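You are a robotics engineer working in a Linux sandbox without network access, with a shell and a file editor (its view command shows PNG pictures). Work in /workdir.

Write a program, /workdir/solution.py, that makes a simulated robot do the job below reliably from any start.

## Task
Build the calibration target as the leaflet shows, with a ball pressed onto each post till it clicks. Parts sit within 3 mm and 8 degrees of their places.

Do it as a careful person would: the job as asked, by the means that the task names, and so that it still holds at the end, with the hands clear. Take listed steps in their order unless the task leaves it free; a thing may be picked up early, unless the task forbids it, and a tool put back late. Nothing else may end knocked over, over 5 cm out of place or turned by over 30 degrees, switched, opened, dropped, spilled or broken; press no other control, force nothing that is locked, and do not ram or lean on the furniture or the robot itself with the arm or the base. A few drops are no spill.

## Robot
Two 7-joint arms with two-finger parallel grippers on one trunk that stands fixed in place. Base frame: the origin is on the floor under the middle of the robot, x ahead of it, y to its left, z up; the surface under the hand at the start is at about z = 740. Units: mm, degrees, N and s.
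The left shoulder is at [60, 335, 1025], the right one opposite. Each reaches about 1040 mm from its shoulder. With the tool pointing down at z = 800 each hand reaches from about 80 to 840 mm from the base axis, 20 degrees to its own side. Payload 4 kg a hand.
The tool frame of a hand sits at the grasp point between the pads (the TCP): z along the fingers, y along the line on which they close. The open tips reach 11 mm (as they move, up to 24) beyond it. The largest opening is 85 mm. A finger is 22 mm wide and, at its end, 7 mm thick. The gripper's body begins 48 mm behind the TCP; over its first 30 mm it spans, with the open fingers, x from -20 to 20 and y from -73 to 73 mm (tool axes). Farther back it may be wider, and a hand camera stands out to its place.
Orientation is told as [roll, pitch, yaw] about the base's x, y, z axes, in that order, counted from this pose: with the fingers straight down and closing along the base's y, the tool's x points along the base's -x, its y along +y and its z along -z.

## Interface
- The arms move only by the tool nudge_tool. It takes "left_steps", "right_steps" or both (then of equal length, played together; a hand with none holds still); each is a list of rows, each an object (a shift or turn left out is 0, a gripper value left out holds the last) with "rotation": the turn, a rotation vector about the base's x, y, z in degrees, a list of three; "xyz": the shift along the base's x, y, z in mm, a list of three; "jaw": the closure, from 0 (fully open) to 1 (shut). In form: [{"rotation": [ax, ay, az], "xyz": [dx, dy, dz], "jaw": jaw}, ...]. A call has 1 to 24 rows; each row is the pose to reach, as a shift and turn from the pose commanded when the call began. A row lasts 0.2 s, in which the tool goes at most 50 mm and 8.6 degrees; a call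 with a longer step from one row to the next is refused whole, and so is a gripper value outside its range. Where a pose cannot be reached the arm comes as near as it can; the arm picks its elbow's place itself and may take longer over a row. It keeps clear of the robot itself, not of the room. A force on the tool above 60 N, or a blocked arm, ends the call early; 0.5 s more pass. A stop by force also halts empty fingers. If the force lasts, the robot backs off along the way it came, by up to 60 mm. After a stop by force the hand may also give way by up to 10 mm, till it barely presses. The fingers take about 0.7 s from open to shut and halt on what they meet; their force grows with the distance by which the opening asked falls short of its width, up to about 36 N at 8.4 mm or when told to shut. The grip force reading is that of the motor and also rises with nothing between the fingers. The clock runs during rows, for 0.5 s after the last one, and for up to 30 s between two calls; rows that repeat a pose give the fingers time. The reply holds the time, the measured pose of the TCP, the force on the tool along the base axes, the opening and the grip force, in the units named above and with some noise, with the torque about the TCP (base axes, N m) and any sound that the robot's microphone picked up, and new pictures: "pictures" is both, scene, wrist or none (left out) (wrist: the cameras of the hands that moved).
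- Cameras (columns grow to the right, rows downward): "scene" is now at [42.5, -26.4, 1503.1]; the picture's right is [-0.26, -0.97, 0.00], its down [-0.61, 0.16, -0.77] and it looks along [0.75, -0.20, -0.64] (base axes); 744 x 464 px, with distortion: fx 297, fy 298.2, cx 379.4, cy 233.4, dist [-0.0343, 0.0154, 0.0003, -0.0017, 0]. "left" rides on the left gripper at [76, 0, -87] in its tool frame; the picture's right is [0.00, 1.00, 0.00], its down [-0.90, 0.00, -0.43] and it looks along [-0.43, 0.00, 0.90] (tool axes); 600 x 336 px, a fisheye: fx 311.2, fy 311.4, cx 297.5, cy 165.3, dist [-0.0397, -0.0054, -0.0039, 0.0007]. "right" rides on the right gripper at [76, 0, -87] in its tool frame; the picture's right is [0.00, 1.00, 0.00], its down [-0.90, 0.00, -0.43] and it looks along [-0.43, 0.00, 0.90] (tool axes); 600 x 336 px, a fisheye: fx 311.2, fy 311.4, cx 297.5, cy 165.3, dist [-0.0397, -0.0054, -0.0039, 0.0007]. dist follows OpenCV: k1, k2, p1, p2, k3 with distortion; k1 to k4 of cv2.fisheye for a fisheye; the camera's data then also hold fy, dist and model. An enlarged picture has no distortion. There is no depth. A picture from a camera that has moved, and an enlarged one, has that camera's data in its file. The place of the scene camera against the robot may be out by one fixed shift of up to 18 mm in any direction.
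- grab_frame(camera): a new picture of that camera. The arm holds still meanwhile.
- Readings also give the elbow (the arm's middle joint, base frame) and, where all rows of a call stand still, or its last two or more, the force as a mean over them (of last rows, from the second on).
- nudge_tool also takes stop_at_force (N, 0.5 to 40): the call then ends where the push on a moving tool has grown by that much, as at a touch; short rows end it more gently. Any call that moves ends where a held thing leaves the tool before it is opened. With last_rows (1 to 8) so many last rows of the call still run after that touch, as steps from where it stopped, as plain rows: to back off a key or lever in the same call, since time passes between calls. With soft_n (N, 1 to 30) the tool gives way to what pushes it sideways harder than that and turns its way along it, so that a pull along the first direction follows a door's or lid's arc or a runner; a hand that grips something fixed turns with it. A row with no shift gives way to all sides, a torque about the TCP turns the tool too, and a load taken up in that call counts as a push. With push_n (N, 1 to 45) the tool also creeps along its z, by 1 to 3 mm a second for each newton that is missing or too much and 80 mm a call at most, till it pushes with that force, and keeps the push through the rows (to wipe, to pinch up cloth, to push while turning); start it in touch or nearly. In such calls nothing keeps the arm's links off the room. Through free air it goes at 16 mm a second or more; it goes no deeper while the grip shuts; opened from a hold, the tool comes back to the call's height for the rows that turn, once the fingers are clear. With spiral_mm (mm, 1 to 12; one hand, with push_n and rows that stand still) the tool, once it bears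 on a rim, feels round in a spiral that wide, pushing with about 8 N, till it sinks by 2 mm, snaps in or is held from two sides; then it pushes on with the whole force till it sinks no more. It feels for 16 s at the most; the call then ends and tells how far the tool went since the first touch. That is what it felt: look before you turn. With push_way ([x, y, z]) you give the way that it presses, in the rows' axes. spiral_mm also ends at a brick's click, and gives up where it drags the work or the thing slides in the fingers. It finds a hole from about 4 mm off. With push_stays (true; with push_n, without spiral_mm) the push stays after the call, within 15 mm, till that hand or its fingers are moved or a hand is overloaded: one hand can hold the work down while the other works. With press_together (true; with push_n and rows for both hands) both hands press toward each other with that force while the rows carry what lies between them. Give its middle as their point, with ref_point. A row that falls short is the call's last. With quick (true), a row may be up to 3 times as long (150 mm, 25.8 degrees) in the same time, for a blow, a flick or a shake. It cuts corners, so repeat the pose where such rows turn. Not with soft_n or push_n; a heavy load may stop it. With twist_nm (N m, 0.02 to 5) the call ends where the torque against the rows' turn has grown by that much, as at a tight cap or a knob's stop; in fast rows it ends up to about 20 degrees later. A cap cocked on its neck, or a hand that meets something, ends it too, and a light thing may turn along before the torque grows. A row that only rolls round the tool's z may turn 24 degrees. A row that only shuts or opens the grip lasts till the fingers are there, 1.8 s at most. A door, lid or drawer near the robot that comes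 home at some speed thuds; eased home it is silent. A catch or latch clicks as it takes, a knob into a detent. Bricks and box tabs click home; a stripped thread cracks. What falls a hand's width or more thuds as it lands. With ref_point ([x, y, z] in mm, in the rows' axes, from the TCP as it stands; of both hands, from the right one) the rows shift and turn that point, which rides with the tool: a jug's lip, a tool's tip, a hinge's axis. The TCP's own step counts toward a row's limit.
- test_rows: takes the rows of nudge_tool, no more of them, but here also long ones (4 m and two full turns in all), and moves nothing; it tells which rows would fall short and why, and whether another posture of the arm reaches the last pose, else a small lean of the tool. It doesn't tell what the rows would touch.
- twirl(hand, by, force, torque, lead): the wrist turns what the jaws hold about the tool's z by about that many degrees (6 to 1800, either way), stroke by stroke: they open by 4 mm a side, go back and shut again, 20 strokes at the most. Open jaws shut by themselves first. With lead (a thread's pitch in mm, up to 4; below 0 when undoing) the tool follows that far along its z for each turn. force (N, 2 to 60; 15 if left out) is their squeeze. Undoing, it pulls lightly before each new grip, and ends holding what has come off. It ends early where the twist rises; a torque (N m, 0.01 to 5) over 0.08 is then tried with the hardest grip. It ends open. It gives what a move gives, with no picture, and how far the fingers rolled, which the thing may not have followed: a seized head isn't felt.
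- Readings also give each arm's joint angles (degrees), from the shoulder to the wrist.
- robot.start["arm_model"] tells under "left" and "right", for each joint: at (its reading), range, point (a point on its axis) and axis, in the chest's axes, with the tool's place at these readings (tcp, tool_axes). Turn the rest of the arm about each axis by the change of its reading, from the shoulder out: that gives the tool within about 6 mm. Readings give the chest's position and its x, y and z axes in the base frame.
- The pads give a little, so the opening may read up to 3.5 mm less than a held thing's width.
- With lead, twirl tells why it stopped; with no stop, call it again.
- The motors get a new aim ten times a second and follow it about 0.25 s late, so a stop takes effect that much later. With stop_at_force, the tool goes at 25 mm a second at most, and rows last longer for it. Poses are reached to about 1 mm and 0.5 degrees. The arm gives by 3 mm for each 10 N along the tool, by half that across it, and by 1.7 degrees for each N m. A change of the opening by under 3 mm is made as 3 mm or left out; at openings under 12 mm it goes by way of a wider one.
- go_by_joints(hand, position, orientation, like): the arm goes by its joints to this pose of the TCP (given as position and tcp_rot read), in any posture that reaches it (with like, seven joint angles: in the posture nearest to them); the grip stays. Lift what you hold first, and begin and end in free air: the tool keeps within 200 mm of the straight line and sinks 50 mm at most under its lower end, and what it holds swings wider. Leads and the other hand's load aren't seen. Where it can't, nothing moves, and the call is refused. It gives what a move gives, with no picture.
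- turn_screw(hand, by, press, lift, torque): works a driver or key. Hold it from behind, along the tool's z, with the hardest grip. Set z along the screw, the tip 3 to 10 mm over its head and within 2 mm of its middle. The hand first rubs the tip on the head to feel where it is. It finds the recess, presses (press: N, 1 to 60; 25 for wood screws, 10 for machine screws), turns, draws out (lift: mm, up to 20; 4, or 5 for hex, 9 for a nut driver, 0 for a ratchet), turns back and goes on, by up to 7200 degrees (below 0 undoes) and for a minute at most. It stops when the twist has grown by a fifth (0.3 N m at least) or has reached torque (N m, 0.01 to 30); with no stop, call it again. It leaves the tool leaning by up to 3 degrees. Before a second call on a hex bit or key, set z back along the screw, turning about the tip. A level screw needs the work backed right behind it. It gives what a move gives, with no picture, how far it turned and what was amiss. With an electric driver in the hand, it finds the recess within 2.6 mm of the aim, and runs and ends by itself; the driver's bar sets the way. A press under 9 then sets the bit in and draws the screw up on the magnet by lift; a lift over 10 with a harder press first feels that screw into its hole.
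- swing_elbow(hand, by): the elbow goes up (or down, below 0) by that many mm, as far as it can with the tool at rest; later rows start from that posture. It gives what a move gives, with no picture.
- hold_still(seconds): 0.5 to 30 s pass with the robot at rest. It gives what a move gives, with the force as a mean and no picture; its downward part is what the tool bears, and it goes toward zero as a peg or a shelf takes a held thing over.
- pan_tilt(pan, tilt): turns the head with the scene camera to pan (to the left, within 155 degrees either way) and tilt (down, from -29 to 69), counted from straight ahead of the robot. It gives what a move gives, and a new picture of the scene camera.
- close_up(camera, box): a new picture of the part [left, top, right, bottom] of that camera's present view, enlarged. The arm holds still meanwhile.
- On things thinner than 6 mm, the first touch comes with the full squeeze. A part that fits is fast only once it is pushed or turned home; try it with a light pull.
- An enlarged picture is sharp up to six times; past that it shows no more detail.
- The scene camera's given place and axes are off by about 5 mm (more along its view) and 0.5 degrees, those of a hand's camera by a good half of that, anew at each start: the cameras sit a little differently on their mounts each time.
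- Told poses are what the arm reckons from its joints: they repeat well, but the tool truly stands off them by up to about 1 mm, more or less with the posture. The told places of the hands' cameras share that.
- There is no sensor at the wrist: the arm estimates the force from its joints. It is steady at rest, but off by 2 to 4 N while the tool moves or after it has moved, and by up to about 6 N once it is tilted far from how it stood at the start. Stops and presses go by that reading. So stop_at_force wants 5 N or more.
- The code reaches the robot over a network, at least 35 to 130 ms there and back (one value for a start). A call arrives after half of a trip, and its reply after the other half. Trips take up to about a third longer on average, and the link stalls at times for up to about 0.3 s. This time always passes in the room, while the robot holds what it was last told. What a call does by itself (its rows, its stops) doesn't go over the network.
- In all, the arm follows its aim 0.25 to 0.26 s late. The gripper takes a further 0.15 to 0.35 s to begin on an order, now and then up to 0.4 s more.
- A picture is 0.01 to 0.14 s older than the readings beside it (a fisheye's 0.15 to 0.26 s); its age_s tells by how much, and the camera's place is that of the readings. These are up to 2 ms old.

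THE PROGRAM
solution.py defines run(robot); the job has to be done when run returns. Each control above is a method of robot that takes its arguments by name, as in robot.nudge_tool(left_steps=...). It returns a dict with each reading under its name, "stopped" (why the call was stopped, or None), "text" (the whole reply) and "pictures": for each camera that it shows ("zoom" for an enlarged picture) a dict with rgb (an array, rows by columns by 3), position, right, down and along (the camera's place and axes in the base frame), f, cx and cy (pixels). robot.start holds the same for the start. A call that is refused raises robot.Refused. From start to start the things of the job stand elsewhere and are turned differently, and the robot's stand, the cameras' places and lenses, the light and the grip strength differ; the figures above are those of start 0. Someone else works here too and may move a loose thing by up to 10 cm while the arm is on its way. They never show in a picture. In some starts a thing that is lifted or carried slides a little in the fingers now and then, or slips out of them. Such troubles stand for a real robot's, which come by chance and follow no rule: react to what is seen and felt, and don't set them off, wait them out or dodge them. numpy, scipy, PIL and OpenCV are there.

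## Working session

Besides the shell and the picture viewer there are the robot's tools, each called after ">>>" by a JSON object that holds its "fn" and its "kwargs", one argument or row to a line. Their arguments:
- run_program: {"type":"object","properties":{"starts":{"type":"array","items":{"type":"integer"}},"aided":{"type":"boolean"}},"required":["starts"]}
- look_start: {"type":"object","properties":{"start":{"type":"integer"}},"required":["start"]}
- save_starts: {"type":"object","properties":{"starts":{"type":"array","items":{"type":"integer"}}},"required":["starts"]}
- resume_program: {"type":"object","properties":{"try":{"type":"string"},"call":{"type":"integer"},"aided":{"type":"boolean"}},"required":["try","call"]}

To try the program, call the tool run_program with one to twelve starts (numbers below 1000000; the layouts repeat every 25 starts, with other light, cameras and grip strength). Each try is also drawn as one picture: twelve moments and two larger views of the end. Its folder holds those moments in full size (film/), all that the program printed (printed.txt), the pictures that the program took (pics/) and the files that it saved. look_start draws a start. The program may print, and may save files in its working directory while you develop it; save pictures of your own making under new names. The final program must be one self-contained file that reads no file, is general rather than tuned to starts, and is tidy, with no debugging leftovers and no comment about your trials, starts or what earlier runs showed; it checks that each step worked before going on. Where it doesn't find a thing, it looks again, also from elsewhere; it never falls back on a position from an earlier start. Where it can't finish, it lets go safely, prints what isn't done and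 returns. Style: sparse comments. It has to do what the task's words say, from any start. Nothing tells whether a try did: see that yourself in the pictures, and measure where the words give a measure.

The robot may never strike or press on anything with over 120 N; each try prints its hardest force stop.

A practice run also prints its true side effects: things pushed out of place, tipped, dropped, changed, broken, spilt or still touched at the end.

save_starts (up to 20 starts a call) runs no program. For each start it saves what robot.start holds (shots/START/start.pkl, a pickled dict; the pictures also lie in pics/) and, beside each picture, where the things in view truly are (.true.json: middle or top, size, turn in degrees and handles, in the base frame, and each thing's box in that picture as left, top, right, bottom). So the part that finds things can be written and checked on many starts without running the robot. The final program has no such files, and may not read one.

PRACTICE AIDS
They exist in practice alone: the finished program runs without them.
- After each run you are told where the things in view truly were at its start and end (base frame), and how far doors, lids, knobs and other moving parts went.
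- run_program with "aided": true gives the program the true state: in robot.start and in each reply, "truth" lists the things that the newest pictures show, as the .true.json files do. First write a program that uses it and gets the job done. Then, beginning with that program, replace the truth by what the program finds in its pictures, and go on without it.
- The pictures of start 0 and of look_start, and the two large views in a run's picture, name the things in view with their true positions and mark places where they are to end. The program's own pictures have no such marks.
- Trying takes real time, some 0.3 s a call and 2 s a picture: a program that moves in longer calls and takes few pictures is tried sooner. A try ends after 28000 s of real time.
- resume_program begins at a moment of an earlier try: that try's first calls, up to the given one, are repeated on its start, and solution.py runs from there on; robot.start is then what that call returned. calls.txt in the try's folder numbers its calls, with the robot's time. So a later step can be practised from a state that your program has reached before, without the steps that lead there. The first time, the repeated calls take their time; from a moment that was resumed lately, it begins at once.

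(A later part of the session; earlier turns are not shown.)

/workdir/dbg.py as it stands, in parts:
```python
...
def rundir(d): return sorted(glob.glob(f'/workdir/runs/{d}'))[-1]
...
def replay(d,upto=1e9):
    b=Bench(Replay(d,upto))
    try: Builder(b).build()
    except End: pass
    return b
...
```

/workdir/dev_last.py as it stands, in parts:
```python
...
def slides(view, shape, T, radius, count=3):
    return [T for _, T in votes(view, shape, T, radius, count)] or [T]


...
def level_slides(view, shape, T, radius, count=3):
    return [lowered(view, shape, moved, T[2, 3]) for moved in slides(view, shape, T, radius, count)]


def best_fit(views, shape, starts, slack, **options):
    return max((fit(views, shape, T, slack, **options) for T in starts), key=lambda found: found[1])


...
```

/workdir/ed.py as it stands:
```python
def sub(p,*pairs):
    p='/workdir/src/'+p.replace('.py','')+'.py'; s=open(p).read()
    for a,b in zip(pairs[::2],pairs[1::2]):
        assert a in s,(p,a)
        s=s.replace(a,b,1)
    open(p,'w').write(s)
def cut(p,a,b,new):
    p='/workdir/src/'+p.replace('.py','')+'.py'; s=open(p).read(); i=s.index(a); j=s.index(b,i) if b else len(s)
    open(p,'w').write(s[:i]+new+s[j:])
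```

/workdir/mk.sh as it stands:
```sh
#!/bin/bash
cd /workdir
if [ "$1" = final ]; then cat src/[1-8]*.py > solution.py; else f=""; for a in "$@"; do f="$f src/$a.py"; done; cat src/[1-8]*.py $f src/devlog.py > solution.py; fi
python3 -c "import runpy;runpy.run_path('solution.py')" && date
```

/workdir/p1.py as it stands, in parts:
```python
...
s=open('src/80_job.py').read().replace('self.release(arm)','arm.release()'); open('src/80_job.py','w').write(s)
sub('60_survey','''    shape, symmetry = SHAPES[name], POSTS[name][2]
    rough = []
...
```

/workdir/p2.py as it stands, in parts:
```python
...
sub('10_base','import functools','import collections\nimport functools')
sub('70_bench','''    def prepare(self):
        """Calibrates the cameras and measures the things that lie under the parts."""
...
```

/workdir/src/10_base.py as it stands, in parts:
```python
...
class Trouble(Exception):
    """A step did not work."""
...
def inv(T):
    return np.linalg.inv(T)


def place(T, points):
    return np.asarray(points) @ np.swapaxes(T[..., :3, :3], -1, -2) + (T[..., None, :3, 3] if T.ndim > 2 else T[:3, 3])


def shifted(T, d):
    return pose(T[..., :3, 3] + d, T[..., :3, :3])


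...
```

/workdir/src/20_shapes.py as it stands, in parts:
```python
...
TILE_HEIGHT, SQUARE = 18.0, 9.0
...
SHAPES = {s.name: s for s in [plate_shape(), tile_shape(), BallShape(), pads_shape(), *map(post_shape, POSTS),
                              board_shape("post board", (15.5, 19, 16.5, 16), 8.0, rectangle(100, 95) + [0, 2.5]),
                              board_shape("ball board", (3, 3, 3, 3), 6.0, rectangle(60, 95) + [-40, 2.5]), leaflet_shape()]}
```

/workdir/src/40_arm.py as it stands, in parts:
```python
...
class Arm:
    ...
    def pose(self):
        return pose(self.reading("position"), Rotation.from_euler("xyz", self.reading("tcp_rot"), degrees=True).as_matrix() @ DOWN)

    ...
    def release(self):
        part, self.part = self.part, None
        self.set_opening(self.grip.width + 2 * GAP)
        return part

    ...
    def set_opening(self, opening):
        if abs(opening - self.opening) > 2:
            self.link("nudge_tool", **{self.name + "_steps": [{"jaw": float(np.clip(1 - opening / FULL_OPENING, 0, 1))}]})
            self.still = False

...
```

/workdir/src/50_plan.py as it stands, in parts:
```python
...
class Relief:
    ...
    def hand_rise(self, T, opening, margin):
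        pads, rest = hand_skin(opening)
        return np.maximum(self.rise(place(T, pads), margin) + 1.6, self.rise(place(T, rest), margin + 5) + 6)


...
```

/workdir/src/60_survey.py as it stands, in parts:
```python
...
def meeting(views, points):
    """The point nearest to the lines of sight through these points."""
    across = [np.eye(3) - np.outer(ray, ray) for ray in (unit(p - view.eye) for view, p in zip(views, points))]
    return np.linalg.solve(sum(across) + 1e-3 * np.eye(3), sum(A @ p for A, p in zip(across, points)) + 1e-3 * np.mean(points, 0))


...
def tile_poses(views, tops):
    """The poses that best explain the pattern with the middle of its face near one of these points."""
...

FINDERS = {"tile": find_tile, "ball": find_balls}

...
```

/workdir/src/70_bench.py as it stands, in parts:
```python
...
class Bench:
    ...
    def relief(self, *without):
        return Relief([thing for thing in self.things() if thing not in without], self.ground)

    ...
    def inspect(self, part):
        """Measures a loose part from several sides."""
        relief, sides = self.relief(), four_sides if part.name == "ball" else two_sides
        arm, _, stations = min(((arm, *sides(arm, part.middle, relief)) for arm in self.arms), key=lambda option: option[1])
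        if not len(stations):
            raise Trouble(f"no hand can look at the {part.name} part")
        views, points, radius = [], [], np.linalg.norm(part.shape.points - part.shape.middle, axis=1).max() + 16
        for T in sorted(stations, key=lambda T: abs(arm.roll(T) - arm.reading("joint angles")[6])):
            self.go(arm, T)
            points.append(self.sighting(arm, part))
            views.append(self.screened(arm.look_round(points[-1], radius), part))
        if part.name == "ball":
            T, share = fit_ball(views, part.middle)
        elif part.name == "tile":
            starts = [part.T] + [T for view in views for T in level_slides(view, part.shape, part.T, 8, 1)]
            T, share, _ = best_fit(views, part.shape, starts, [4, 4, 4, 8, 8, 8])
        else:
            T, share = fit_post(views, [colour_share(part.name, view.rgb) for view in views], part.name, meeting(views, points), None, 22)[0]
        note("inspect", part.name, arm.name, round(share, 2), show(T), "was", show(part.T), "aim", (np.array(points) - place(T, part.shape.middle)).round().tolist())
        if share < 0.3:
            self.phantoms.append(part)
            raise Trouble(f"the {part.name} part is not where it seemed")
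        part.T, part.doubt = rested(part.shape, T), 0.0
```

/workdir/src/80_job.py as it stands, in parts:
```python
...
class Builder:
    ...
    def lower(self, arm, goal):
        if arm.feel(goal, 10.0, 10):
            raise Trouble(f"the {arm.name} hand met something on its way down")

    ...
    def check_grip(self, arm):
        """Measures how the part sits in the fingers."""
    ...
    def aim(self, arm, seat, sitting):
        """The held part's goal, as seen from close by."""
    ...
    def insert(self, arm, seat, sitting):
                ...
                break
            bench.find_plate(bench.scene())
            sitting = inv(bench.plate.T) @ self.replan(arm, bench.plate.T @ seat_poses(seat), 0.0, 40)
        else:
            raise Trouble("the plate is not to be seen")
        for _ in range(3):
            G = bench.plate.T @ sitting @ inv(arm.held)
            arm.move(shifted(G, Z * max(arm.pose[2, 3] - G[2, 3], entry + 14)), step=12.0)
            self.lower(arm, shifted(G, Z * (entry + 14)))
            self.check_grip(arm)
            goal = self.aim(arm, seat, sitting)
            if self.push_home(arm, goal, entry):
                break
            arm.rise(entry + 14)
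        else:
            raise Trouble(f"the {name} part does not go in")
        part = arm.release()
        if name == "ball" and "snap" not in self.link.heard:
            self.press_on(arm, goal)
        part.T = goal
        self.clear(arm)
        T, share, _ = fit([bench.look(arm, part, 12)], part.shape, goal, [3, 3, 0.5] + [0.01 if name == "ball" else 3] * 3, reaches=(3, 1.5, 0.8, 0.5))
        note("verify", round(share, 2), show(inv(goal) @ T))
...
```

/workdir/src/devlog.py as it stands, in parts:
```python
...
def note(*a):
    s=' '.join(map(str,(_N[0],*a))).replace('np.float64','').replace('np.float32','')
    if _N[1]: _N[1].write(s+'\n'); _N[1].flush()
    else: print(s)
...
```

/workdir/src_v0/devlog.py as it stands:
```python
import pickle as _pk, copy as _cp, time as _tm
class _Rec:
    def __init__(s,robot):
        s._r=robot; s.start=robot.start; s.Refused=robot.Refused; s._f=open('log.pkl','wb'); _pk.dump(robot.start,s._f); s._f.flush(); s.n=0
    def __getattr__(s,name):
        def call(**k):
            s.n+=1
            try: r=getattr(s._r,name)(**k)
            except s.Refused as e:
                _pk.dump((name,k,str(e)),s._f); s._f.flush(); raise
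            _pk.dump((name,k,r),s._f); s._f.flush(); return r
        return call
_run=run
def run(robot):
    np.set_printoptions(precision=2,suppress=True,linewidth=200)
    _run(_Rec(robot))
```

>>> {"fn": "run_program", "kwargs": {
  "starts": [12,14,16,18,20,21,24]
}}

```text
start 12: the program ran to its end; ended at 981 s after 650 calls; force stops 0; side effects: none; picture: runs/021_start12/film.png
truly, at the start (base frame, mm): socket plate middle [708.0, 69.0, 751.0], turned -108.0 degrees; red post middle [671.0, 354.0, 770.0], turned -86.0 degrees; yellow post middle [812.0, 293.0, 778.0], turned -76.0 degrees; green post middle [637.0, 446.0, 777.0], turned 97.0 degrees; blue post middle [773.0, 260.0, 794.0], turned -86.0 degrees; chequered tile middle [775.0, -350.0, 758.0], turned -106.0 degrees; white gauge ball middle [584.0, -279.0, 762.0], turned 129.0 degrees; white gauge ball middle [638.0, -317.0, 762.0], turned 66.0 degrees; white gauge ball middle [568.0, -147.0, 753.0], turned -5.0 degrees; white gauge ball middle [724.0, -161.0, 762.0], turned 133.0 degrees; post board middle [720.0, 307.0, 748.0], turned -86.0 degrees; ball board middle [703.0, -250.0, 747.0], turned -111.0 degrees
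truly, at the end (base frame, mm): socket plate middle [708.0, 69.0, 751.0], turned -108.0 degrees; red post middle [693.0, 139.0, 771.0], turned -109.0 degrees; yellow post middle [654.0, 21.0, 779.0], turned -108.0 degrees; green post middle [765.0, 117.0, 787.0], turned 12.0 degrees; blue post middle [722.0, -2.0, 795.0], turned -106.0 degrees; chequered tile middle [708.0, 69.0, 765.0], turned -108.0 degrees; white gauge ball middle [654.0, 21.0, 813.0], turned 142.0 degrees; white gauge ball middle [761.0, 116.0, 829.0], turned 78.0 degrees; white gauge ball middle [722.0, -2.0, 845.0], turned -160.0 degrees; white gauge ball middle [693.0, 139.0, 797.0], turned 145.0 degrees; green hose plug middle [456.0, 742.0, 756.0], turned 0.0 degrees; red hose plug middle [497.0, 742.0, 756.0], turned 0.0 degrees
Trying again: the ball part has been moved.
The calibration target is built.

start 14: the program ran to its end; ended at 867 s after 566 calls; force stops 0; side effects: none; picture: runs/021_start14/film.png
truly, at the start (base frame, mm): socket plate middle [611.0, -13.0, 751.0], turned -99.0 degrees; red post middle [592.0, 277.0, 770.0], turned -90.0 degrees; yellow post middle [709.0, 142.0, 778.0], turned 172.0 degrees; green post middle [792.0, 161.0, 777.0], turned -22.0 degrees; blue post middle [687.0, 177.0, 794.0], turned -90.0 degrees; chequered tile middle [697.0, -375.0, 758.0], turned -97.0 degrees; white gauge ball middle [645.0, -189.0, 762.0], turned -87.0 degrees; white gauge ball middle [460.0, -94.0, 753.0], turned -9.0 degrees; white gauge ball middle [769.0, 67.0, 753.0], turned -153.0 degrees; white gauge ball middle [767.0, -248.0, 762.0], turned 143.0 degrees; post board middle [637.0, 227.0, 748.0], turned -90.0 degrees; ball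 board middle [675.0, -287.0, 747.0], turned -93.0 degrees
truly, at the end (base frame, mm): socket plate middle [611.0, -13.0, 751.0], turned -99.0 degrees; red post middle [584.0, 54.0, 771.0], turned -99.0 degrees; yellow post middle [566.0, -69.0, 779.0], turned 141.0 degrees; green post middle [659.0, 44.0, 787.0], turned 21.0 degrees; blue post middle [637.0, -80.0, 795.0], turned -109.0 degrees; chequered tile middle [611.0, -13.0, 765.0], turned -99.0 degrees; white gauge ball middle [584.0, 54.0, 797.0], turned -66.0 degrees; white gauge ball middle [566.0, -69.0, 813.0], turned 13.0 degrees; white gauge ball middle [637.0, -80.0, 845.0], turned -175.0 degrees; white gauge ball middle [656.0, 43.0, 829.0], turned 164.0 degrees; green hose plug middle [406.0, 692.0, 756.0], turned 0.0 degrees; red hose plug middle [447.0, 692.0, 756.0], turned 0.0 degrees
Trying again: the ball part has been moved.
The calibration target is built.

start 16: the program ran to its end; ended at 727 s after 519 calls; force stops 0; side effects: none; picture: runs/021_start16/film.png
truly, at the start (base frame, mm): socket plate middle [561.0, 37.0, 751.0], turned -94.0 degrees; red post middle [577.0, 369.0, 770.0], turned -88.0 degrees; yellow post middle [545.0, 210.0, 778.0], turned -165.0 degrees; green post middle [722.0, 180.0, 777.0], turned -44.0 degrees; blue post middle [675.0, 272.0, 794.0], turned -88.0 degrees; chequered tile middle [710.0, -301.0, 755.0], turned -161.0 degrees; white gauge ball middle [506.0, -337.0, 762.0], turned -150.0 degrees; white gauge ball middle [628.0, -90.0, 753.0], turned 171.0 degrees; white gauge ball middle [609.0, -320.0, 762.0], turned 120.0 degrees; white gauge ball middle [738.0, -27.0, 753.0], turned 97.0 degrees; ball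 board middle [594.0, -244.0, 747.0], turned -97.0 degrees; post board middle [624.0, 321.0, 748.0], turned -88.0 degrees
truly, at the end (base frame, mm): socket plate middle [562.0, 37.0, 751.0], turned -94.0 degrees; red post middle [529.0, 101.0, 771.0], turned -94.0 degrees; yellow post middle [522.0, -23.0, 779.0], turned -153.0 degrees; green post middle [601.0, 93.0, 787.0], turned -94.0 degrees; blue post middle [593.0, -28.0, 795.0], turned -117.0 degrees; chequered tile middle [561.0, 37.0, 765.0], turned -93.0 degrees; white gauge ball middle [529.0, 101.0, 797.0], turned -125.0 degrees; white gauge ball middle [522.0, -23.0, 813.0], turned -178.0 degrees; white gauge ball middle [602.0, 96.0, 829.0], turned 147.0 degrees; white gauge ball middle [593.0, -28.0, 845.0], turned 108.0 degrees; green hose plug middle [356.0, 742.0, 756.0], turned 0.0 degrees; red hose plug middle [397.0, 742.0, 756.0], turned 0.0 degrees
The calibration target is built.

start 18: the program ran to its end; ended at 955 s after 622 calls; force stops 0; side effects: none; picture: runs/021_start18/film.png
truly, at the start (base frame, mm): socket plate middle [674.0, 76.0, 751.0], turned -88.0 degrees; red post middle [623.0, 365.0, 770.0], turned -90.0 degrees; yellow post middle [499.0, 293.0, 769.0], turned -157.0 degrees; green post middle [513.0, 79.0, 777.0], turned -16.0 degrees; blue post middle [718.0, 265.0, 794.0], turned -90.0 degrees; chequered tile middle [702.0, -334.0, 758.0], turned 122.0 degrees; white gauge ball middle [750.0, -278.0, 762.0], turned 30.0 degrees; white gauge ball middle [567.0, -217.0, 762.0], turned -92.0 degrees; white gauge ball middle [780.0, -3.0, 753.0], turned 64.0 degrees; white gauge ball middle [673.0, -125.0, 762.0], turned -83.0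 degrees; post board middle [668.0, 315.0, 748.0], turned -90.0 degrees; ball board middle [668.0, -230.0, 747.0], turned -73.0 degrees
truly, at the end (base frame, mm): socket plate middle [665.0, 68.0, 751.0], turned -89.0 degrees; red post middle [628.0, 129.0, 771.0], turned -90.0 degrees; yellow post middle [629.0, 5.0, 779.0], turned -149.0 degrees; green post middle [703.0, 132.0, 787.0], turned 30.0 degrees; blue post middle [701.0, 6.0, 795.0], turned -95.0 degrees; chequered tile middle [665.0, 68.0, 765.0], turned -89.0 degrees; white gauge ball middle [700.0, 130.0, 829.0], turned 45.0 degrees; white gauge ball middle [628.0, 129.0, 797.0], turned -76.0 degrees; white gauge ball middle [701.0, 6.0, 845.0], turned 65.0 degrees; white gauge ball middle [629.0, 5.0, 813.0], turned -67.0 degrees; green hose plug middle [406.0, 742.0, 756.0], turned 0.0 degrees; red hose plug middle [447.0, 742.0, 756.0], turned 0.0 degrees
Trying again: the tile part does not go in.
The calibration target is built.

start 20: the program ran to its end; ended at 739 s after 533 calls; force stops 0; side effects: none; picture: runs/021_start20/film.png
truly, at the start (base frame, mm): socket plate middle [588.0, -50.0, 751.0], turned -90.0 degrees; red post middle [582.0, 292.0, 770.0], turned -89.0 degrees; yellow post middle [678.0, 241.0, 778.0], turned 29.0 degrees; green post middle [479.0, 63.0, 777.0], turned -5.0 degrees; blue post middle [678.0, 192.0, 794.0], turned -89.0 degrees; chequered tile middle [539.0, -358.0, 758.0], turned -139.0 degrees; white gauge ball middle [699.0, 10.0, 753.0], turned 111.0 degrees; white gauge ball middle [462.0, 1.0, 753.0], turned 149.0 degrees; white gauge ball middle [725.0, -125.0, 753.0], turned 71.0 degrees; white gauge ball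 middle [583.0, -505.0, 753.0], turned 99.0 degrees; post board middle [627.0, 242.0, 748.0], turned -89.0 degrees; ball board middle [587.0, -291.0, 747.0], turned -86.0 degrees
truly, at the end (base frame, mm): socket plate middle [588.0, -50.0, 751.0], turned -90.0 degrees; red post middle [552.0, 12.0, 771.0], turned -90.0 degrees; yellow post middle [552.0, -112.0, 779.0], turned -30.0 degrees; green post middle [627.0, 14.0, 787.0], turned 30.0 degrees; blue post middle [624.0, -112.0, 795.0], turned -101.0 degrees; chequered tile middle [588.0, -50.0, 765.0], turned -90.0 degrees; white gauge ball middle [624.0, -112.0, 845.0], turned 95.0 degrees; white gauge ball middle [552.0, -112.0, 813.0], turned 135.0 degrees; white gauge ball middle [624.0, 12.0, 829.0], turned 86.0 degrees; white gauge ball middle [552.0, 12.0, 797.0], turned 144.0 degrees; green hose plug middle [356.0, 642.0, 756.0], turned 0.0 degrees; red hose plug middle [397.0, 642.0, 756.0], turned 0.0 degrees; hose board middle [330.0, 870.0, 744.0], turned -90.0 degrees
The calibration target is built.

start 21: the program ran to its end; ended at 910 s after 593 calls; force stops 0; side effects: none; picture: runs/021_start21/film.png
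truly, at the start (base frame, mm): socket plate middle [614.0, -72.0, 751.0], turned -71.0 degrees; red post middle [573.0, 215.0, 770.0], turned -90.0 degrees; yellow post middle [739.0, -1.0, 769.0], turned 140.0 degrees; green post middle [689.0, 324.0, 777.0], turned 18.0 degrees; blue post middle [668.0, 115.0, 794.0], turned -90.0 degrees; chequered tile middle [741.0, -412.0, 749.0], turned 62.0 degrees; white gauge ball middle [689.0, -327.0, 762.0], turned 164.0 degrees; white gauge ball middle [444.0, -180.0, 753.0], turned 128.0 degrees; white gauge ball middle [453.0, -320.0, 753.0], turned 129.0 degrees; white gauge ball middle [510.0, -437.0, 762.0], turned 57.0 degrees; post board middle [618.0, 165.0, 748.0], turned -90.0 degrees; ball board middle [580.0, -380.0, 747.0], turned -96.0 degrees
truly, at the end (base frame, mm): socket plate middle [614.0, -72.0, 751.0], turned -71.0 degrees; red post middle [559.0, -26.0, 771.0], turned -71.0 degrees; yellow post middle [600.0, -143.0, 779.0], turned 109.0 degrees; green post middle [630.0, 0.0, 787.0], turned 49.0 degrees; blue post middle [668.0, -119.0, 795.0], turned -94.0 degrees; chequered tile middle [614.0, -72.0, 765.0], turned -71.0 degrees; white gauge ball middle [559.0, -26.0, 797.0], turned -161.0 degrees; white gauge ball middle [627.0, -2.0, 829.0], turned 147.0 degrees; white gauge ball middle [668.0, -119.0, 845.0], turned 42.0 degrees; white gauge ball middle [600.0, -143.0, 813.0], turned 76.0 degrees; green hose plug middle [356.0, 592.0, 756.0], turned 0.0 degrees; red hose plug middle [397.0, 592.0, 756.0], turned 0.0 degrees; hose board middle [330.0, 820.0, 744.0], turned -90.0 degrees; air test panel middle [513.0, 820.0, 761.0], turned -90.0 degrees
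Trying again: the tile part has been moved.
The calibration target is built.

start 24: the program ran to its end; ended at 748 s after 522 calls; force stops 0; side effects: none; picture: runs/021_start24/film.png
truly, at the start (base frame, mm): socket plate middle [630.0, 22.0, 751.0], turned -93.0 degrees; red post middle [623.0, 365.0, 770.0], turned -90.0 degrees; yellow post middle [679.0, 452.0, 769.0], turned -176.0 degrees; green post middle [640.0, 184.0, 777.0], turned -63.0 degrees; blue post middle [718.0, 265.0, 794.0], turned -90.0 degrees; chequered tile middle [555.0, -193.0, 754.0], turned -15.0 degrees; white gauge ball middle [756.0, -12.0, 753.0], turned 122.0 degrees; white gauge ball middle [553.0, -405.0, 753.0], turned 58.0 degrees; white gauge ball middle [715.0, -109.0, 762.0], turned -25.0 degrees; white gauge ball middle [501.0, -50.0, 753.0], turned 75.0 degrees; ball board middle [680.0, -219.0, 747.0], turned -90.0 degrees; post board middle [668.0, 315.0, 748.0], turned -90.0 degrees
truly, at the end (base frame, mm): socket plate middle [630.0, 22.0, 751.0], turned -93.0 degrees; red post middle [597.0, 86.0, 771.0], turned -93.0 degrees; yellow post middle [591.0, -38.0, 779.0], turned 147.0 degrees; green post middle [669.0, 79.0, 787.0], turned -93.0 degrees; blue post middle [662.0, -41.0, 795.0], turned -110.0 degrees; chequered tile middle [630.0, 22.0, 765.0], turned -93.0 degrees; white gauge ball middle [662.0, -41.0, 845.0], turned 134.0 degrees; white gauge ball middle [597.0, 86.0, 797.0], turned 85.0 degrees; white gauge ball middle [669.0, 83.0, 829.0], turned -13.0 degrees; white gauge ball middle [591.0, -38.0, 813.0], turned 86.0 degrees; green hose plug middle [406.0, 742.0, 756.0], turned 0.0 degrees; red hose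 plug middle [447.0, 742.0, 756.0], turned 0.0 degrees
The calibration target is built.
```

```bash
cd /workdir; grep -v " go \|stays\|seated\|spot" runs/021_start18/notes.txt | cut -c1-170 | sed -n 9,75p; for r in 020_start9 021_start12 021_start14 021_start21; do echo == $r; grep -B4 -A12 "TROUBLE" runs/$r/notes.txt | grep "inspect\|follow\|TROUBLE\|spot tile\|spot ball" | cut -c1-200; done
```

```text
41 leaflet 0.91 [830.4  48.8 740. ] yaw -90.0 tilt 0.0
41 ==== tile 1
50 inspect tile right 0.34 [ 698.3 -340.3  739.9] yaw 122.0 tilt 4.8 was [ 709.8 -338.7  740. ] yaw 121.3 tilt 0.9 aim [[11.0, 1.0, 0.0], [11.0, 1.0, 0.0]]
50 pick tile right 8.3 12/-148 8/2 open 59.0 hold 2.8 goal [673.9  75.3 756. ] yaw -88.3 tilt 0.0
53 follow tile 0.53 205 [-1.3  2.9  0. ] -0.2
58 follow tile 0.45 205 [-3.2 -2.1  0. ] -0.2
62 shut 44.4 17.7 [-0.7  0.8  0.5]
67 grip tile 0.39 [-0.3  0.  -0. ][ 0.  -0.1 -0.3] 0.87 [ 6.3  0.  -8.8][ 0.   2.2 -0.4]
68 plate 0.71 265 [ 0.1  1.  -0.2] 0.1
72 grip tile 0.87 [ 0.  0. -0.][0. 0. 0.] 0.87 [ 0.3  0.  -0.4][0.  0.2 0.1]
73 plate 0.77 241 [ 0.2 -0.1 -0. ] -0.1
77    left [0.6 0.4 3.4] [-1.7  0.1 11.1] []
78    left [-2.1 -2.8  3.5] [4.4 1.  8.8] []
84 grip tile 0.87 [ 0.1  0.  -0. ][0.  0.  0.1] 0.88 [ 0.3  0.  -0.3][0.  0.2 0.1]
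85 plate 0.75 257 [-3.6 -3.  -0.2] -0.0
89    left [0.7 0.3 3.5] [-2.2 -0.7 11.3] []
90    left [-2.1 -4.   3.7] [ 5.4 -1.8  8. ] []
96 grip tile 0.87 [ 0.  0. -0.][0. 0. 0.] 0.88 [ 0.1 -0.  -0.1][0.  0.1 0. ]
97 plate 0.76 258 [-3.9 -4.5  0.2] -1.1
101    left [0.3 0.2 3.4] [-0.6 -2.   9.9] []
102    left [-1.4 -0.5  3.8] [ 0.1  1.2 -0.7] []
107 grip tile 0.88 [ 0. -0. -0.][ 0.  0. -0.] 0.88 [ 0.1 -0.  -0.2][0.  0.1 0. ]
111 grip tile 0.88 [ 0. -0. -0.][0. 0. 0.] 0.89 [ 0.1  0.  -0.2][0.  0.1 0. ]
113 set down [ 0.2 -0.3 -0.1] [-1.8 -0.4  2.1]
122 ==== tile 2
128 inspect tile left 0.94 [437.9 179.1 739.3] yaw -60.2 tilt 0.3 was [439.4 177.9 739.8] yaw -60.7 tilt 1.3 aim [[1.0, -1.0, 0.0], [1.0, -1.0, 0.0]]
128 pick tile left 1.4 0/120 0/91 open 59.0 hold 6.8 goal [666.8  68.6 755.7] yaw -89.4 tilt 0.0
131 follow tile 0.95 197 [ 0.7  0.6 -0. ] 0.0
136 follow tile 0.92 197 [ 0.3 -0.4 -0. ] 0.0
140 shut 44.1 16.9 [-2.  -1.  -0.6]
144 grip tile 0.88 [-0.1  0.   0. ][ 0.  -0.1  0. ] 0.91 [-0.6  0.   0.5][-0.  -0.6  0. ]
145 plate 0.8 269 [-2.3 -0.5  0.2] 0.1
149 grip tile 0.88 [-0.  0.  0.][-0.  -0.1 -0. ] 0.91 [-0.5  0.   0.5][-0.  -0.6  0. ]
150 plate 0.79 271 [-0.2  0.2 -0.1] -0.1
154    left [ 0.4 -0.4  0.3] [-4.   0.1 10.4] []
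154    left [ 0.4 -0.4  0.3] [-4.   0.1 10.4] []
156 grip tile 0.9 [0. 0. 0.][-0.  -0.1  0. ] 0.91 [-0.4  0.   0.6][-0.  -0.3 -0. ]
156    left [ 0.4 -0.6  0.2] [-3.8  0.   9.9] []
162 verify 0.95 [ 0.   0.6 -0.1] yaw 0.0 tilt 0.2
168 ==== blue 1
177 inspect blue left 0.61 [718.9 263.7 748.6] yaw -6.8 tilt 0.2 was [718.1 263.6 749. ] yaw -9.3 tilt 0.2 aim [[-0.0, -0.0, 0.0], [-1.0, 0.0, 0.0]]
177 pick blue left 1.6 15/20 15/13 open 29.0 hold 10.0 goal [700.9   6.7 749.8] yaw -14.4 tilt 0.0
181 follow blue 0.72 319 [-0.2  1.5 -0.1] -1.0
186 follow blue 0.71 316 [ 0.2 -0.1 -0. ] -0.7
190 shut 14.1 17.5 [-1.  -0.7  0.8]
194 grip blue 0.77 [-0.3  0.1  0. ][-0.  -0.1  0.7] 0.78 [-0.6  0.1  0.3][-0.   0.1  0.6]
195 plate 0.65 356 [ 1.2 -0.7 -0.2] -0.0
199 grip blue 0.8 [-0. -0.  0.][ 0.  -0.  -0.1] 0.8 [-0.3  0.   0.4][ 0.   0.2 -0.2]
200 plate 0.63 353 [-0.2  0.2  0.2] 0.1
204    left [ 0.6  0.1 -0.4] [-3.5  0.1 11.5] []
204    left [ 0.6  0.1 -0.4] [-3.5  0.1 11.5] []
206 grip blue 0.75 [ 0.1  0.  -0. ][-0.   0.3  0.2] 0.76 [ 0.1  0.  -0. ][-0.   0.5  0.2]
206    left [ 0.3  0.1 -0.4] [-3.3 -0.2 11.7] []
212 verify 0.8 [ 0.1 -0.  -0.1] yaw -0.4 tilt 0.1
219 ==== green 1
227 inspect green left 0.78 [507.7  79.  739.6] yaw -16.1 tilt 0.1 was [508.8  79.1 740. ] yaw -15.5 tilt 0.1 aim [[2.0, 2.0, 0.0], [2.0, -2.0, 0.0]]
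227 pick green left 1.3 8/177 7/-136 open 29.0 hold 10.5 goal [700.7 130.2 749.7] yaw 30.6 tilt 0.0
230 follow green 0.66 363 [ 0.7  0.6 -0. ] 0.6
235 follow green 0.61 356 [ 0.3  0.  -0.1] 0.2
239 shut 13.5 17.8 [ 0.  -0.3 -0.1]
243 grip green 0.64 [-0.1  0.   0. ][ 0.  -0.4  0.3] 0.67 [-0.1 -0.   0.1][ 0.  -0.6  0.4]
244 plate 0.89 216 [-1.6 -0.7  0.1] -0.1
248 grip green 0.68 [0. 0. 0.][ 0.  -0.1 -0.1] 0.68 [ 0.  0. -0.][ 0.  -0.1 -0.1]
249 plate 0.72 126 [0.4 0.1 0.1] 0.0
253    left [ 0.1 -0.1 -0.6] [-5.   2.2 10.5] []
253    left [ 0.1 -0.1 -0.6] [-5.   2.2 10.5] []
255 grip green 0.67 [0. 0. 0.][-0.  -0.   0.1] 0.66 [-0.  0. -0.][-0.  -0.2 -0.1]
== 020_start9
54 follow tile 0.98 205 [ 0.9 -0.3 -0.1] -0.0
59 follow tile 0.05 205 [-5.7 -4.6 -0. ] -0.2
59 TROUBLE the tile part has been moved
67 spot tile [(0.88, [601.0, -177.0, 758.0], 0), (0.13, [546.0, 339.0, 759.0], 23)]
67 spot ball [(0.71, [518.0, 31.0, 752.0], 0), (0.68, [689.0, -95.0, 761.0], 0), (0.67, [494.0, -202.0, 752.0], 0), (0.58, [830.0, -183.0, 752.0], 0), (0.17, [544.0, -177.0, 761.0], 0)]
== 021_start12
574 follow ball 0.97 90 [-0.4 -1.  -0. ] 0.0
579 follow ball 0.15 90 [ 4.8 -3.1  0. ] 0.0
579 TROUBLE the ball part has been moved
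== 021_start14
352 follow ball 0.98 90 [0.7 0.1 0. ] -0.0
357 follow ball 0.15 90 [-4.9 -2.8  0. ] 0.0
357 TROUBLE the ball part has been moved
365 spot ball [(0.66, [409.0, -35.0, 752.0], 0), (0.63, [769.0, -248.0, 761.0], 0), (0.59, [770.0, 67.0, 752.0], 0), (0.26, [563.0, 70.0, 761.0], 0)]
== 021_start21
45 follow tile 0.96 197 [ 0.6 -0.9 -0. ] 0.0
50 follow tile 0.03 197 [-0.1  0.8 -0. ] -0.2
50 TROUBLE the tile part has been moved
58 spot tile [(0.83, [737.0, -504.0, 749.0], 0), (0.17, [449.0, 641.0, 757.0], 23)]
58 spot ball [(0.84, [454.0, -323.0, 752.0], 0), (0.8, [509.0, -440.0, 761.0], 0), (0.75, [444.0, -181.0, 752.0], 0), (0.62, [690.0, -329.0, 761.0], 0), (0.23, [586.0, -160.0, 761.0], 0)]
```

```bash
cd /workdir && cat > /tmp/e.py <<'E'
exec(open('ed.py').read())
sub('70_bench','''            starts = [part.T] + [T for view in views for T in level_slides(view, part.shape, part.T, 8, 1)]
            T, share, _ = best_fit(views, part.shape, starts, [4, 4, 4, 8, 8, 8])
''','''            T, share = fit_tile(views, part.T)
''')
sub('60_survey','''FINDERS = {''','''def fit_tile(views, T):
    """The pose of the tile that lies near T, and its share of edge found."""
    shape, face = SHAPES["tile"], Z * TILE_HEIGHT
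    alone = [best_fit([view], shape, slides(view, shape, T, 18), [5, 5, 5, 8, 8, 8])[0] for view in views]
    middle = meeting(views, [place(seen, face) for seen in alone])
    starts = [T] + [shifted(seen, middle - place(seen, face)) for seen in [T] + alone] + tile_poses(views, [middle])
    return best_fit(views, shape, starts, [4, 4, 4, 8, 8, 8])[:2]


FINDERS = {''')
sub('80_job','''            self.lower(arm, shifted(G, Z * (entry + 14)))
            self.check_grip(arm)
            goal = self.aim(arm, seat, sitting)
''','''            self.lower(arm, shifted(G, Z * (entry + 14)))
            self.check_grip(arm)
            goal = self.aim(arm, seat, sitting)
            note("room", bench.relief().hand_rise(goal @ inv(arm.held), round(arm.opening), 0).round(1))
            if bench.relief().hand_rise(goal @ inv(arm.held), round(arm.opening), 0) > 6:
                raise Trouble(f"the fingers are in the way of the {name} part")
''')
E
python3 /tmp/e.py; cat > t14.py <<'E'
exec(open('dbg.py').read())
import io,contextlib
for d in sys.argv[1:]:
    t=time.time(); f=io.StringIO()
    n=[int(l.split()[0]) for l in open(rundir(d)+'/notes.txt') if 'inspect tile' in l][0]
    with contextlib.redirect_stdout(f): replay(d,n)
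    print(d,[l[:120] for l in f.getvalue().split('\n') if 'inspect' in l or 'DIV' in l],[l[:75] for l in open(rundir(d)+'/notes.txt') if 'inspect tile' in l][0],round(time.time()-t))
E
(python3 t14.py 021_start18 021_start16 021_start24 > o1.txt & python3 t14.py 020_start3 020_start11 020_start6 >o2.txt; wait); cat o1.txt o2.txt; grep -h "inspect" runs/02[01]*/notes.txt | awk '{print $3,$5}' | sort | awk '{a[$1]=a[$1]" "$2} END{for(k in a) print k,a[k]}'
```

```text
021_start18 ['50 inspect tile right 0.85 [ 701.6 -334.4  748.4] yaw 121.6 tilt 0.2 was [ 709.8 -338.7  740. ] yaw 121.3 tilt 0.9 aim ['] 50 inspect tile right 0.34 [ 698.3 -340.3  739.9] yaw 122.0 tilt 4.8 was [  10
021_start16 ['44 inspect tile right 0.92 [ 706.1 -299.2  746.8] yaw -161.4 tilt 13.9 was [ 702.5 -296.1  749.3] yaw -161.6 tilt 15.0 a'] 44 inspect tile right 0.92 [ 706.1 -299.3  746.8] yaw -161.4 tilt 14.0 was  9
021_start24 ['46 inspect tile right 0.9 [ 556.7 -193.3  745.1] yaw -15.4 tilt 14.2 was [ 560.5 -194.2  740.5] yaw -15.9 tilt 14.7 aim '] 46 inspect tile right 0.9 [ 556.7 -193.3  745.1] yaw -15.4 tilt 14.2 was [  10
020_start3 ['42 inspect tile right 0.83 [762.3 -67.6 740.1] yaw 123.4 tilt 0.1 was [764.4 -68.4 740. ] yaw 123.6 tilt 0.6 aim [[2.0, '] 42 inspect tile right 0.83 [762.3 -67.6 740.1] yaw 123.4 tilt 0.1 was [764. 11
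020_start11 ['44 inspect tile right 0.74 [ 626.8 -331.1  746.4] yaw 162.2 tilt 17.5 was [ 627.3 -330.1  748.4] yaw 162.4 tilt 17.7 aim'] 44 inspect tile right 0.74 [ 626.8 -331.1  746.4] yaw 162.2 tilt 17.5 was [ 10
020_start6 ['50 inspect tile right 0.93 [ 663.3 -342.4  745.3] yaw -167.7 tilt 14.6 was [ 662.2 -340.6  748.3] yaw -167.8 tilt 15.2 a'] 50 inspect tile right 0.93 [ 663.3 -342.4  745.3] yaw -167.7 tilt 14.6 was  10
ball  0.94 0.94 0.94 0.94 0.95 0.95 0.95 0.95 0.95 0.95 0.95 0.95 0.96 0.96 0.96 0.96 0.96 0.97 0.97 0.97 0.97 0.97 0.97 0.97 0.97 0.97 0.97 0.97 0.98 0.98 0.98 0.98 0.98 0.98 0.98 0.98 0.98 0.98 0.98 0.98 0.98 0.98 0.98 0.98 0.98 0.98 0.98 0.98 0.98 0.98 0.98 0.98 0.98 0.98 0.98 0.98 0.99 0.99 0.99 0.99 0.99 0.99 0.99 0.99 0.99 0.99 0.99 0.99 0.99 0.99 0.99 0.99 0.99 0.99 0.99 0.99 0.99
red  0.45 0.5 0.52 0.53 0.59 0.59 0.59 0.59 0.6 0.61 0.62 0.65 0.69
yellow  0.46 0.49 0.53 0.56 0.56 0.59 0.59 0.6 0.64 0.68 0.68 0.71 0.76 0.78
tile  0.34 0.65 0.67 0.68 0.68 0.71 0.74 0.8 0.83 0.83 0.85 0.9 0.92 0.93 0.94 0.95 0.95
green  0.49 0.51 0.55 0.57 0.59 0.64 0.64 0.66 0.67 0.69 0.7 0.7 0.71 0.75 0.78 0.78 0.79 0.82
blue  0.48 0.53 0.54 0.54 0.57 0.58 0.59 0.61 0.61 0.63 0.64 0.65 0.7
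```

```bash
cd /workdir && cat slips.py; python3 slips.py '0[12][0-9]_*' 2>&1 | cut -c1-220 | tail -50; cat src/e5.py
```

```text
exec(open('dbg.py').read())
import re
for d in sorted(sum([glob.glob('runs/'+g) for g in sys.argv[1:]],[])):
    d=os.path.basename(d)
    st,calls=load(d)
    notes=open(f'runs/{d}/notes.txt').read().split('\n')
    shuts=[int(l.split()[0]) for l in notes if ' shut ' in l]
    picks=[l.split() for l in notes if ' pick ' in l]
    print(d,'picks',len(shuts))
    for n,(nm,k,r) in enumerate(calls,1):
        if not isinstance(r,str) and 'left the tool' in r['text']:
            s=max(x for x in shuts if x<=n); p=[x for x in picks if int(x[0])<=n][-1]
            h=p[3]; r0=calls[s-1][2]
            rows=k.get(h+'_steps',[])
            print('   ',n,p[2],h,'hold',p[8],'pick#',shuts.index(s),'calls after shut',n-s,'dt',round(r['time']-r0['time'],1),'from',r0[h+'_position'],'at',r[h+'_position'],re.search(r'stopped in row \d+',r['text']).group(0),'/',len(rows),'w',r[h+'_gripper_width'],'gf',r0[h+'_gripper_force'],r.get('heard'))
Traceback (most recent call last):
  File "/workdir/slips.py", line 6, in <module>
    notes=open(f'runs/{d}/notes.txt').read().split('\n')
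          ~~~~^^^^^^^^^^^^^^^^^^^^^^^
FileNotFoundError: [Errno 2] No such file or directory: 'runs/010_start0/notes.txt'


def run(robot):
    bench=Bench(robot); B=Builder(bench)
    for name,sh in (('green',None),('green',[0,50,0]),('green',[-40,0,0]),('ball',[-30,0,0]),('tile',[-30,0,0]),('green',[30,30,0])):
        try:
            B.free_hands(); bench.survey()
            part=min([t for t in bench.loose if t.name==name],key=lambda t:t.middle[2]+t.middle[0]/100)
            bench.inspect(part); a=part.middle
            arm,touch,shift=best_drag(part,bench.relief(part),bench.arms)
            if sh: shift=np.array(sh,float)
            B.drag(part,arm,touch,shift)
            bench.survey()
            part=min([t for t in bench.loose if t.name==name],key=lambda t:np.linalg.norm(t.middle-a))
            note('RESULT',name,shift,(part.middle-a).round(),show(part.T))
        except Trouble as e:
            note('TROUBLE',e)
```

```bash
cd /workdir && python3 slips.py '01[1239]_*' '02*' 2>&1 | grep -v "picks" | cut -c1-220 | tail -50;  python3 slips.py '019*' '02*' | grep picks | tr '\n' ' '
```

```text
    55 tile right hold 6.8 pick# 0 calls after shut 1 dt 1.2 from [679.2, -369.7, 779.7] at [678.6, -369.2, 798.9] stopped in row 2 / 2 w 29.6 gf 35.3 None
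    56 tile right hold 6.8 pick# 0 calls after shut 2 dt 1.8 from [679.2, -369.7, 779.7] at [678.8, -369.7, 803.2] stopped in row 1 / 7 w 0.0 gf 35.3 None
    161 green left hold 4.3 pick# 2 calls after shut 2 dt 2.7 from [649.9, 563.5, 767.7] at [644.3, 550.0, 848.8] stopped in row 5 / 24 w 0.0 gf 42.0 None
    303 green left hold 3.2 pick# 6 calls after shut 2 dt 2.6 from [423.6, -0.5, 769.2] at [427.2, 2.3, 804.7] stopped in row 5 / 24 w 0.0 gf 41.6 None
    457 green left hold 3.5 pick# 9 calls after shut 6 dt 6.5 from [443.0, 0.6, 770.0] at [444.6, 1.8, 784.2] stopped in row 4 / 4 w 0.0 gf 42.1 None
    199 yellow left hold 9.0 pick# 3 calls after shut 5 dt 10.3 from [928.2, 297.6, 783.6] at [442.1, 310.1, 832.9] stopped in row 1 / 5 w 0.0 gf 37.7 None
    245 red left hold 11.0 pick# 4 calls after shut 7 dt 10.6 from [622.0, 315.8, 790.8] at [603.1, 105.9, 855.4] stopped in row 6 / 9 w 0.0 gf 35.9 None
    66 tile right hold 6.1 pick# 0 calls after shut 2 dt 3.8 from [609.8, -218.8, 780.9] at [612.6, -141.2, 804.7] stopped in row 8 / 24 w 25.2 gf 41.4 None
    628 ball right hold 7.0 pick# 12 calls after shut 2 dt 5.0 from [794.9, -171.0, 768.6] at [669.2, -174.7, 805.0] stopped in row 18 / 24 w 0.0 gf 41.6 None
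    282 red left hold 11.0 pick# 5 calls after shut 3 dt 9.4 from [609.2, 421.2, 790.6] at [604.5, 254.5, 870.5] stopped in row 13 / 24 w 0.0 gf 33.5 None
    488 ball right hold 7.0 pick# 10 calls after shut 2 dt 4.5 from [662.5, -319.5, 768.7] at [615.7, -49.8, 866.5] stopped in row 16 / 20 w 0.0 gf 34.1 None
    1027 ball left hold 7.0 pick# 18 calls after shut 2 dt 3.4 from [441.1, 32.4, 768.9] at [473.7, 32.1, 854.8] stopped in row 10 / 24 w 0.0 gf 33.8 None
    1297 ball left hold 7.0 pick# 22 calls after shut 2 dt 3.8 from [440.7, 30.7, 769.0] at [484.1, 32.1, 856.6] stopped in row 12 / 24 w 0.0 gf 33.0 None
    56 tile right hold 6.1 pick# 0 calls after shut 2 dt 3.1 from [619.6, -394.8, 780.4] at [628.9, -273.7, 804.2] stopped in row 8 / 22 w 13.3 gf 36.4 None
    221 green left hold 29.0 pick# 3 calls after shut 2 dt 4.2 from [457.0, 11.3, 765.9] at [443.8, -3.2, 819.8] stopped in row 14 / 24 w 10.1 gf 20.1 None
    646 ball right hold 43.0 pick# 12 calls after shut 2 dt 4.6 from [435.1, -52.7, 767.4] at [439.5, -60.7, 814.2] stopped in row 14 / 14 w 23.2 gf 20.1 None
    909 ball left hold 43.0 pick# 17 calls after shut 3 dt 9.4 from [444.8, 41.0, 762.7] at [436.2, -76.4, 810.7] stopped in row 12 / 14 w 24.4 gf 20.0 None
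    142 blue left hold 29.0 pick# 2 calls after shut 2 dt 3.2 from [716.1, 213.7, 825.6] at [700.1, 116.7, 856.0] stopped in row 7 / 14 w 5.7 gf 17.0 None
    349 green right hold 24.0 pick# 2 calls after shut 1 dt 1.2 from [731.1, 8.5, 769.8] at [731.7, 8.3, 789.8] stopped in row 2 / 2 w 10.1 gf 18.1 None
    159 green left hold 29.0 pick# 2 calls after shut 7 dt 9.9 from [750.4, 110.2, 810.4] at [669.8, -41.5, 852.6] stopped in row 7 / 8 w 9.2 gf 22.0 None
    328 yellow left hold 29.0 pick# 6 calls after shut 8 dt 12.5 from [691.0, 329.7, 785.5] at [574.0, -146.5, 856.5] stopped in row 6 / 9 w 10.1 gf 21.7 None
019_start13 picks 20 019_start22 picks 16 019_start23 picks 16 019_start3 picks 3 019_start4 picks 9 019_start9 picks 3 020_start11 picks 9 020_start3 picks 10 020_start5 picks 9 020_start6 picks 25 020_start8 picks 12 020_start9 picks 11 021_start12 picks 11 021_start14 picks 9 021_start16 picks 9 021_start18 picks 10 021_start20 picks 9 021_start21 picks 10 021_start24 picks 9 
```

```bash
cd /workdir && sed -i 's/round(arm.opening), 0) > 6:/round(arm.opening), 0) > 4.5:/' src/80_job.py && cat > src/e6.py <<'E'


_rng=[None]; _drop=[None,0]
_follow=Arm.follow
def _f(self,poses,**o):
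    if self.part and _drop[0] is not None and 'push_n' not in o:
        if _drop[0]<len(poses):
            k=_drop[0]; _drop[0]=None; _drop[1]+=1
            if k: _follow(self,poses[:k],**o)
            if self.part:
                note('INJECT drop',self.part.name,place(self.pose@self.held,self.part.shape.middle).round())
                self.set_opening(self.grip.width+5); self.link('hold_still',seconds=1.0)
                raise Trouble(f"the {self.release().name} part was dropped on purpose")
        else: _drop[0]-=len(poses)
    return _follow(self,poses,**o)
Arm.follow=_f
_pick=Builder.pick
def _p(self,part,plan):
    if _rng[0] is None: _rng[0]=np.random.default_rng(int(abs(self.bench.plate.T[:2,3].sum()*1000)))
    _drop[0]=None
    _pick(self,part,plan)
    if _drop[1]<6 and _rng[0].random()<0.4: _drop[0]=int(_rng[0].integers(3,30))
Builder.pick=_p
_ph=Builder.push_home
def _h(self,*a):
    _drop[0]=None
    return _ph(self,*a)
Builder.push_home=_h
E
./mk.sh e6
```

```text
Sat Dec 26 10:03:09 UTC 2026
```

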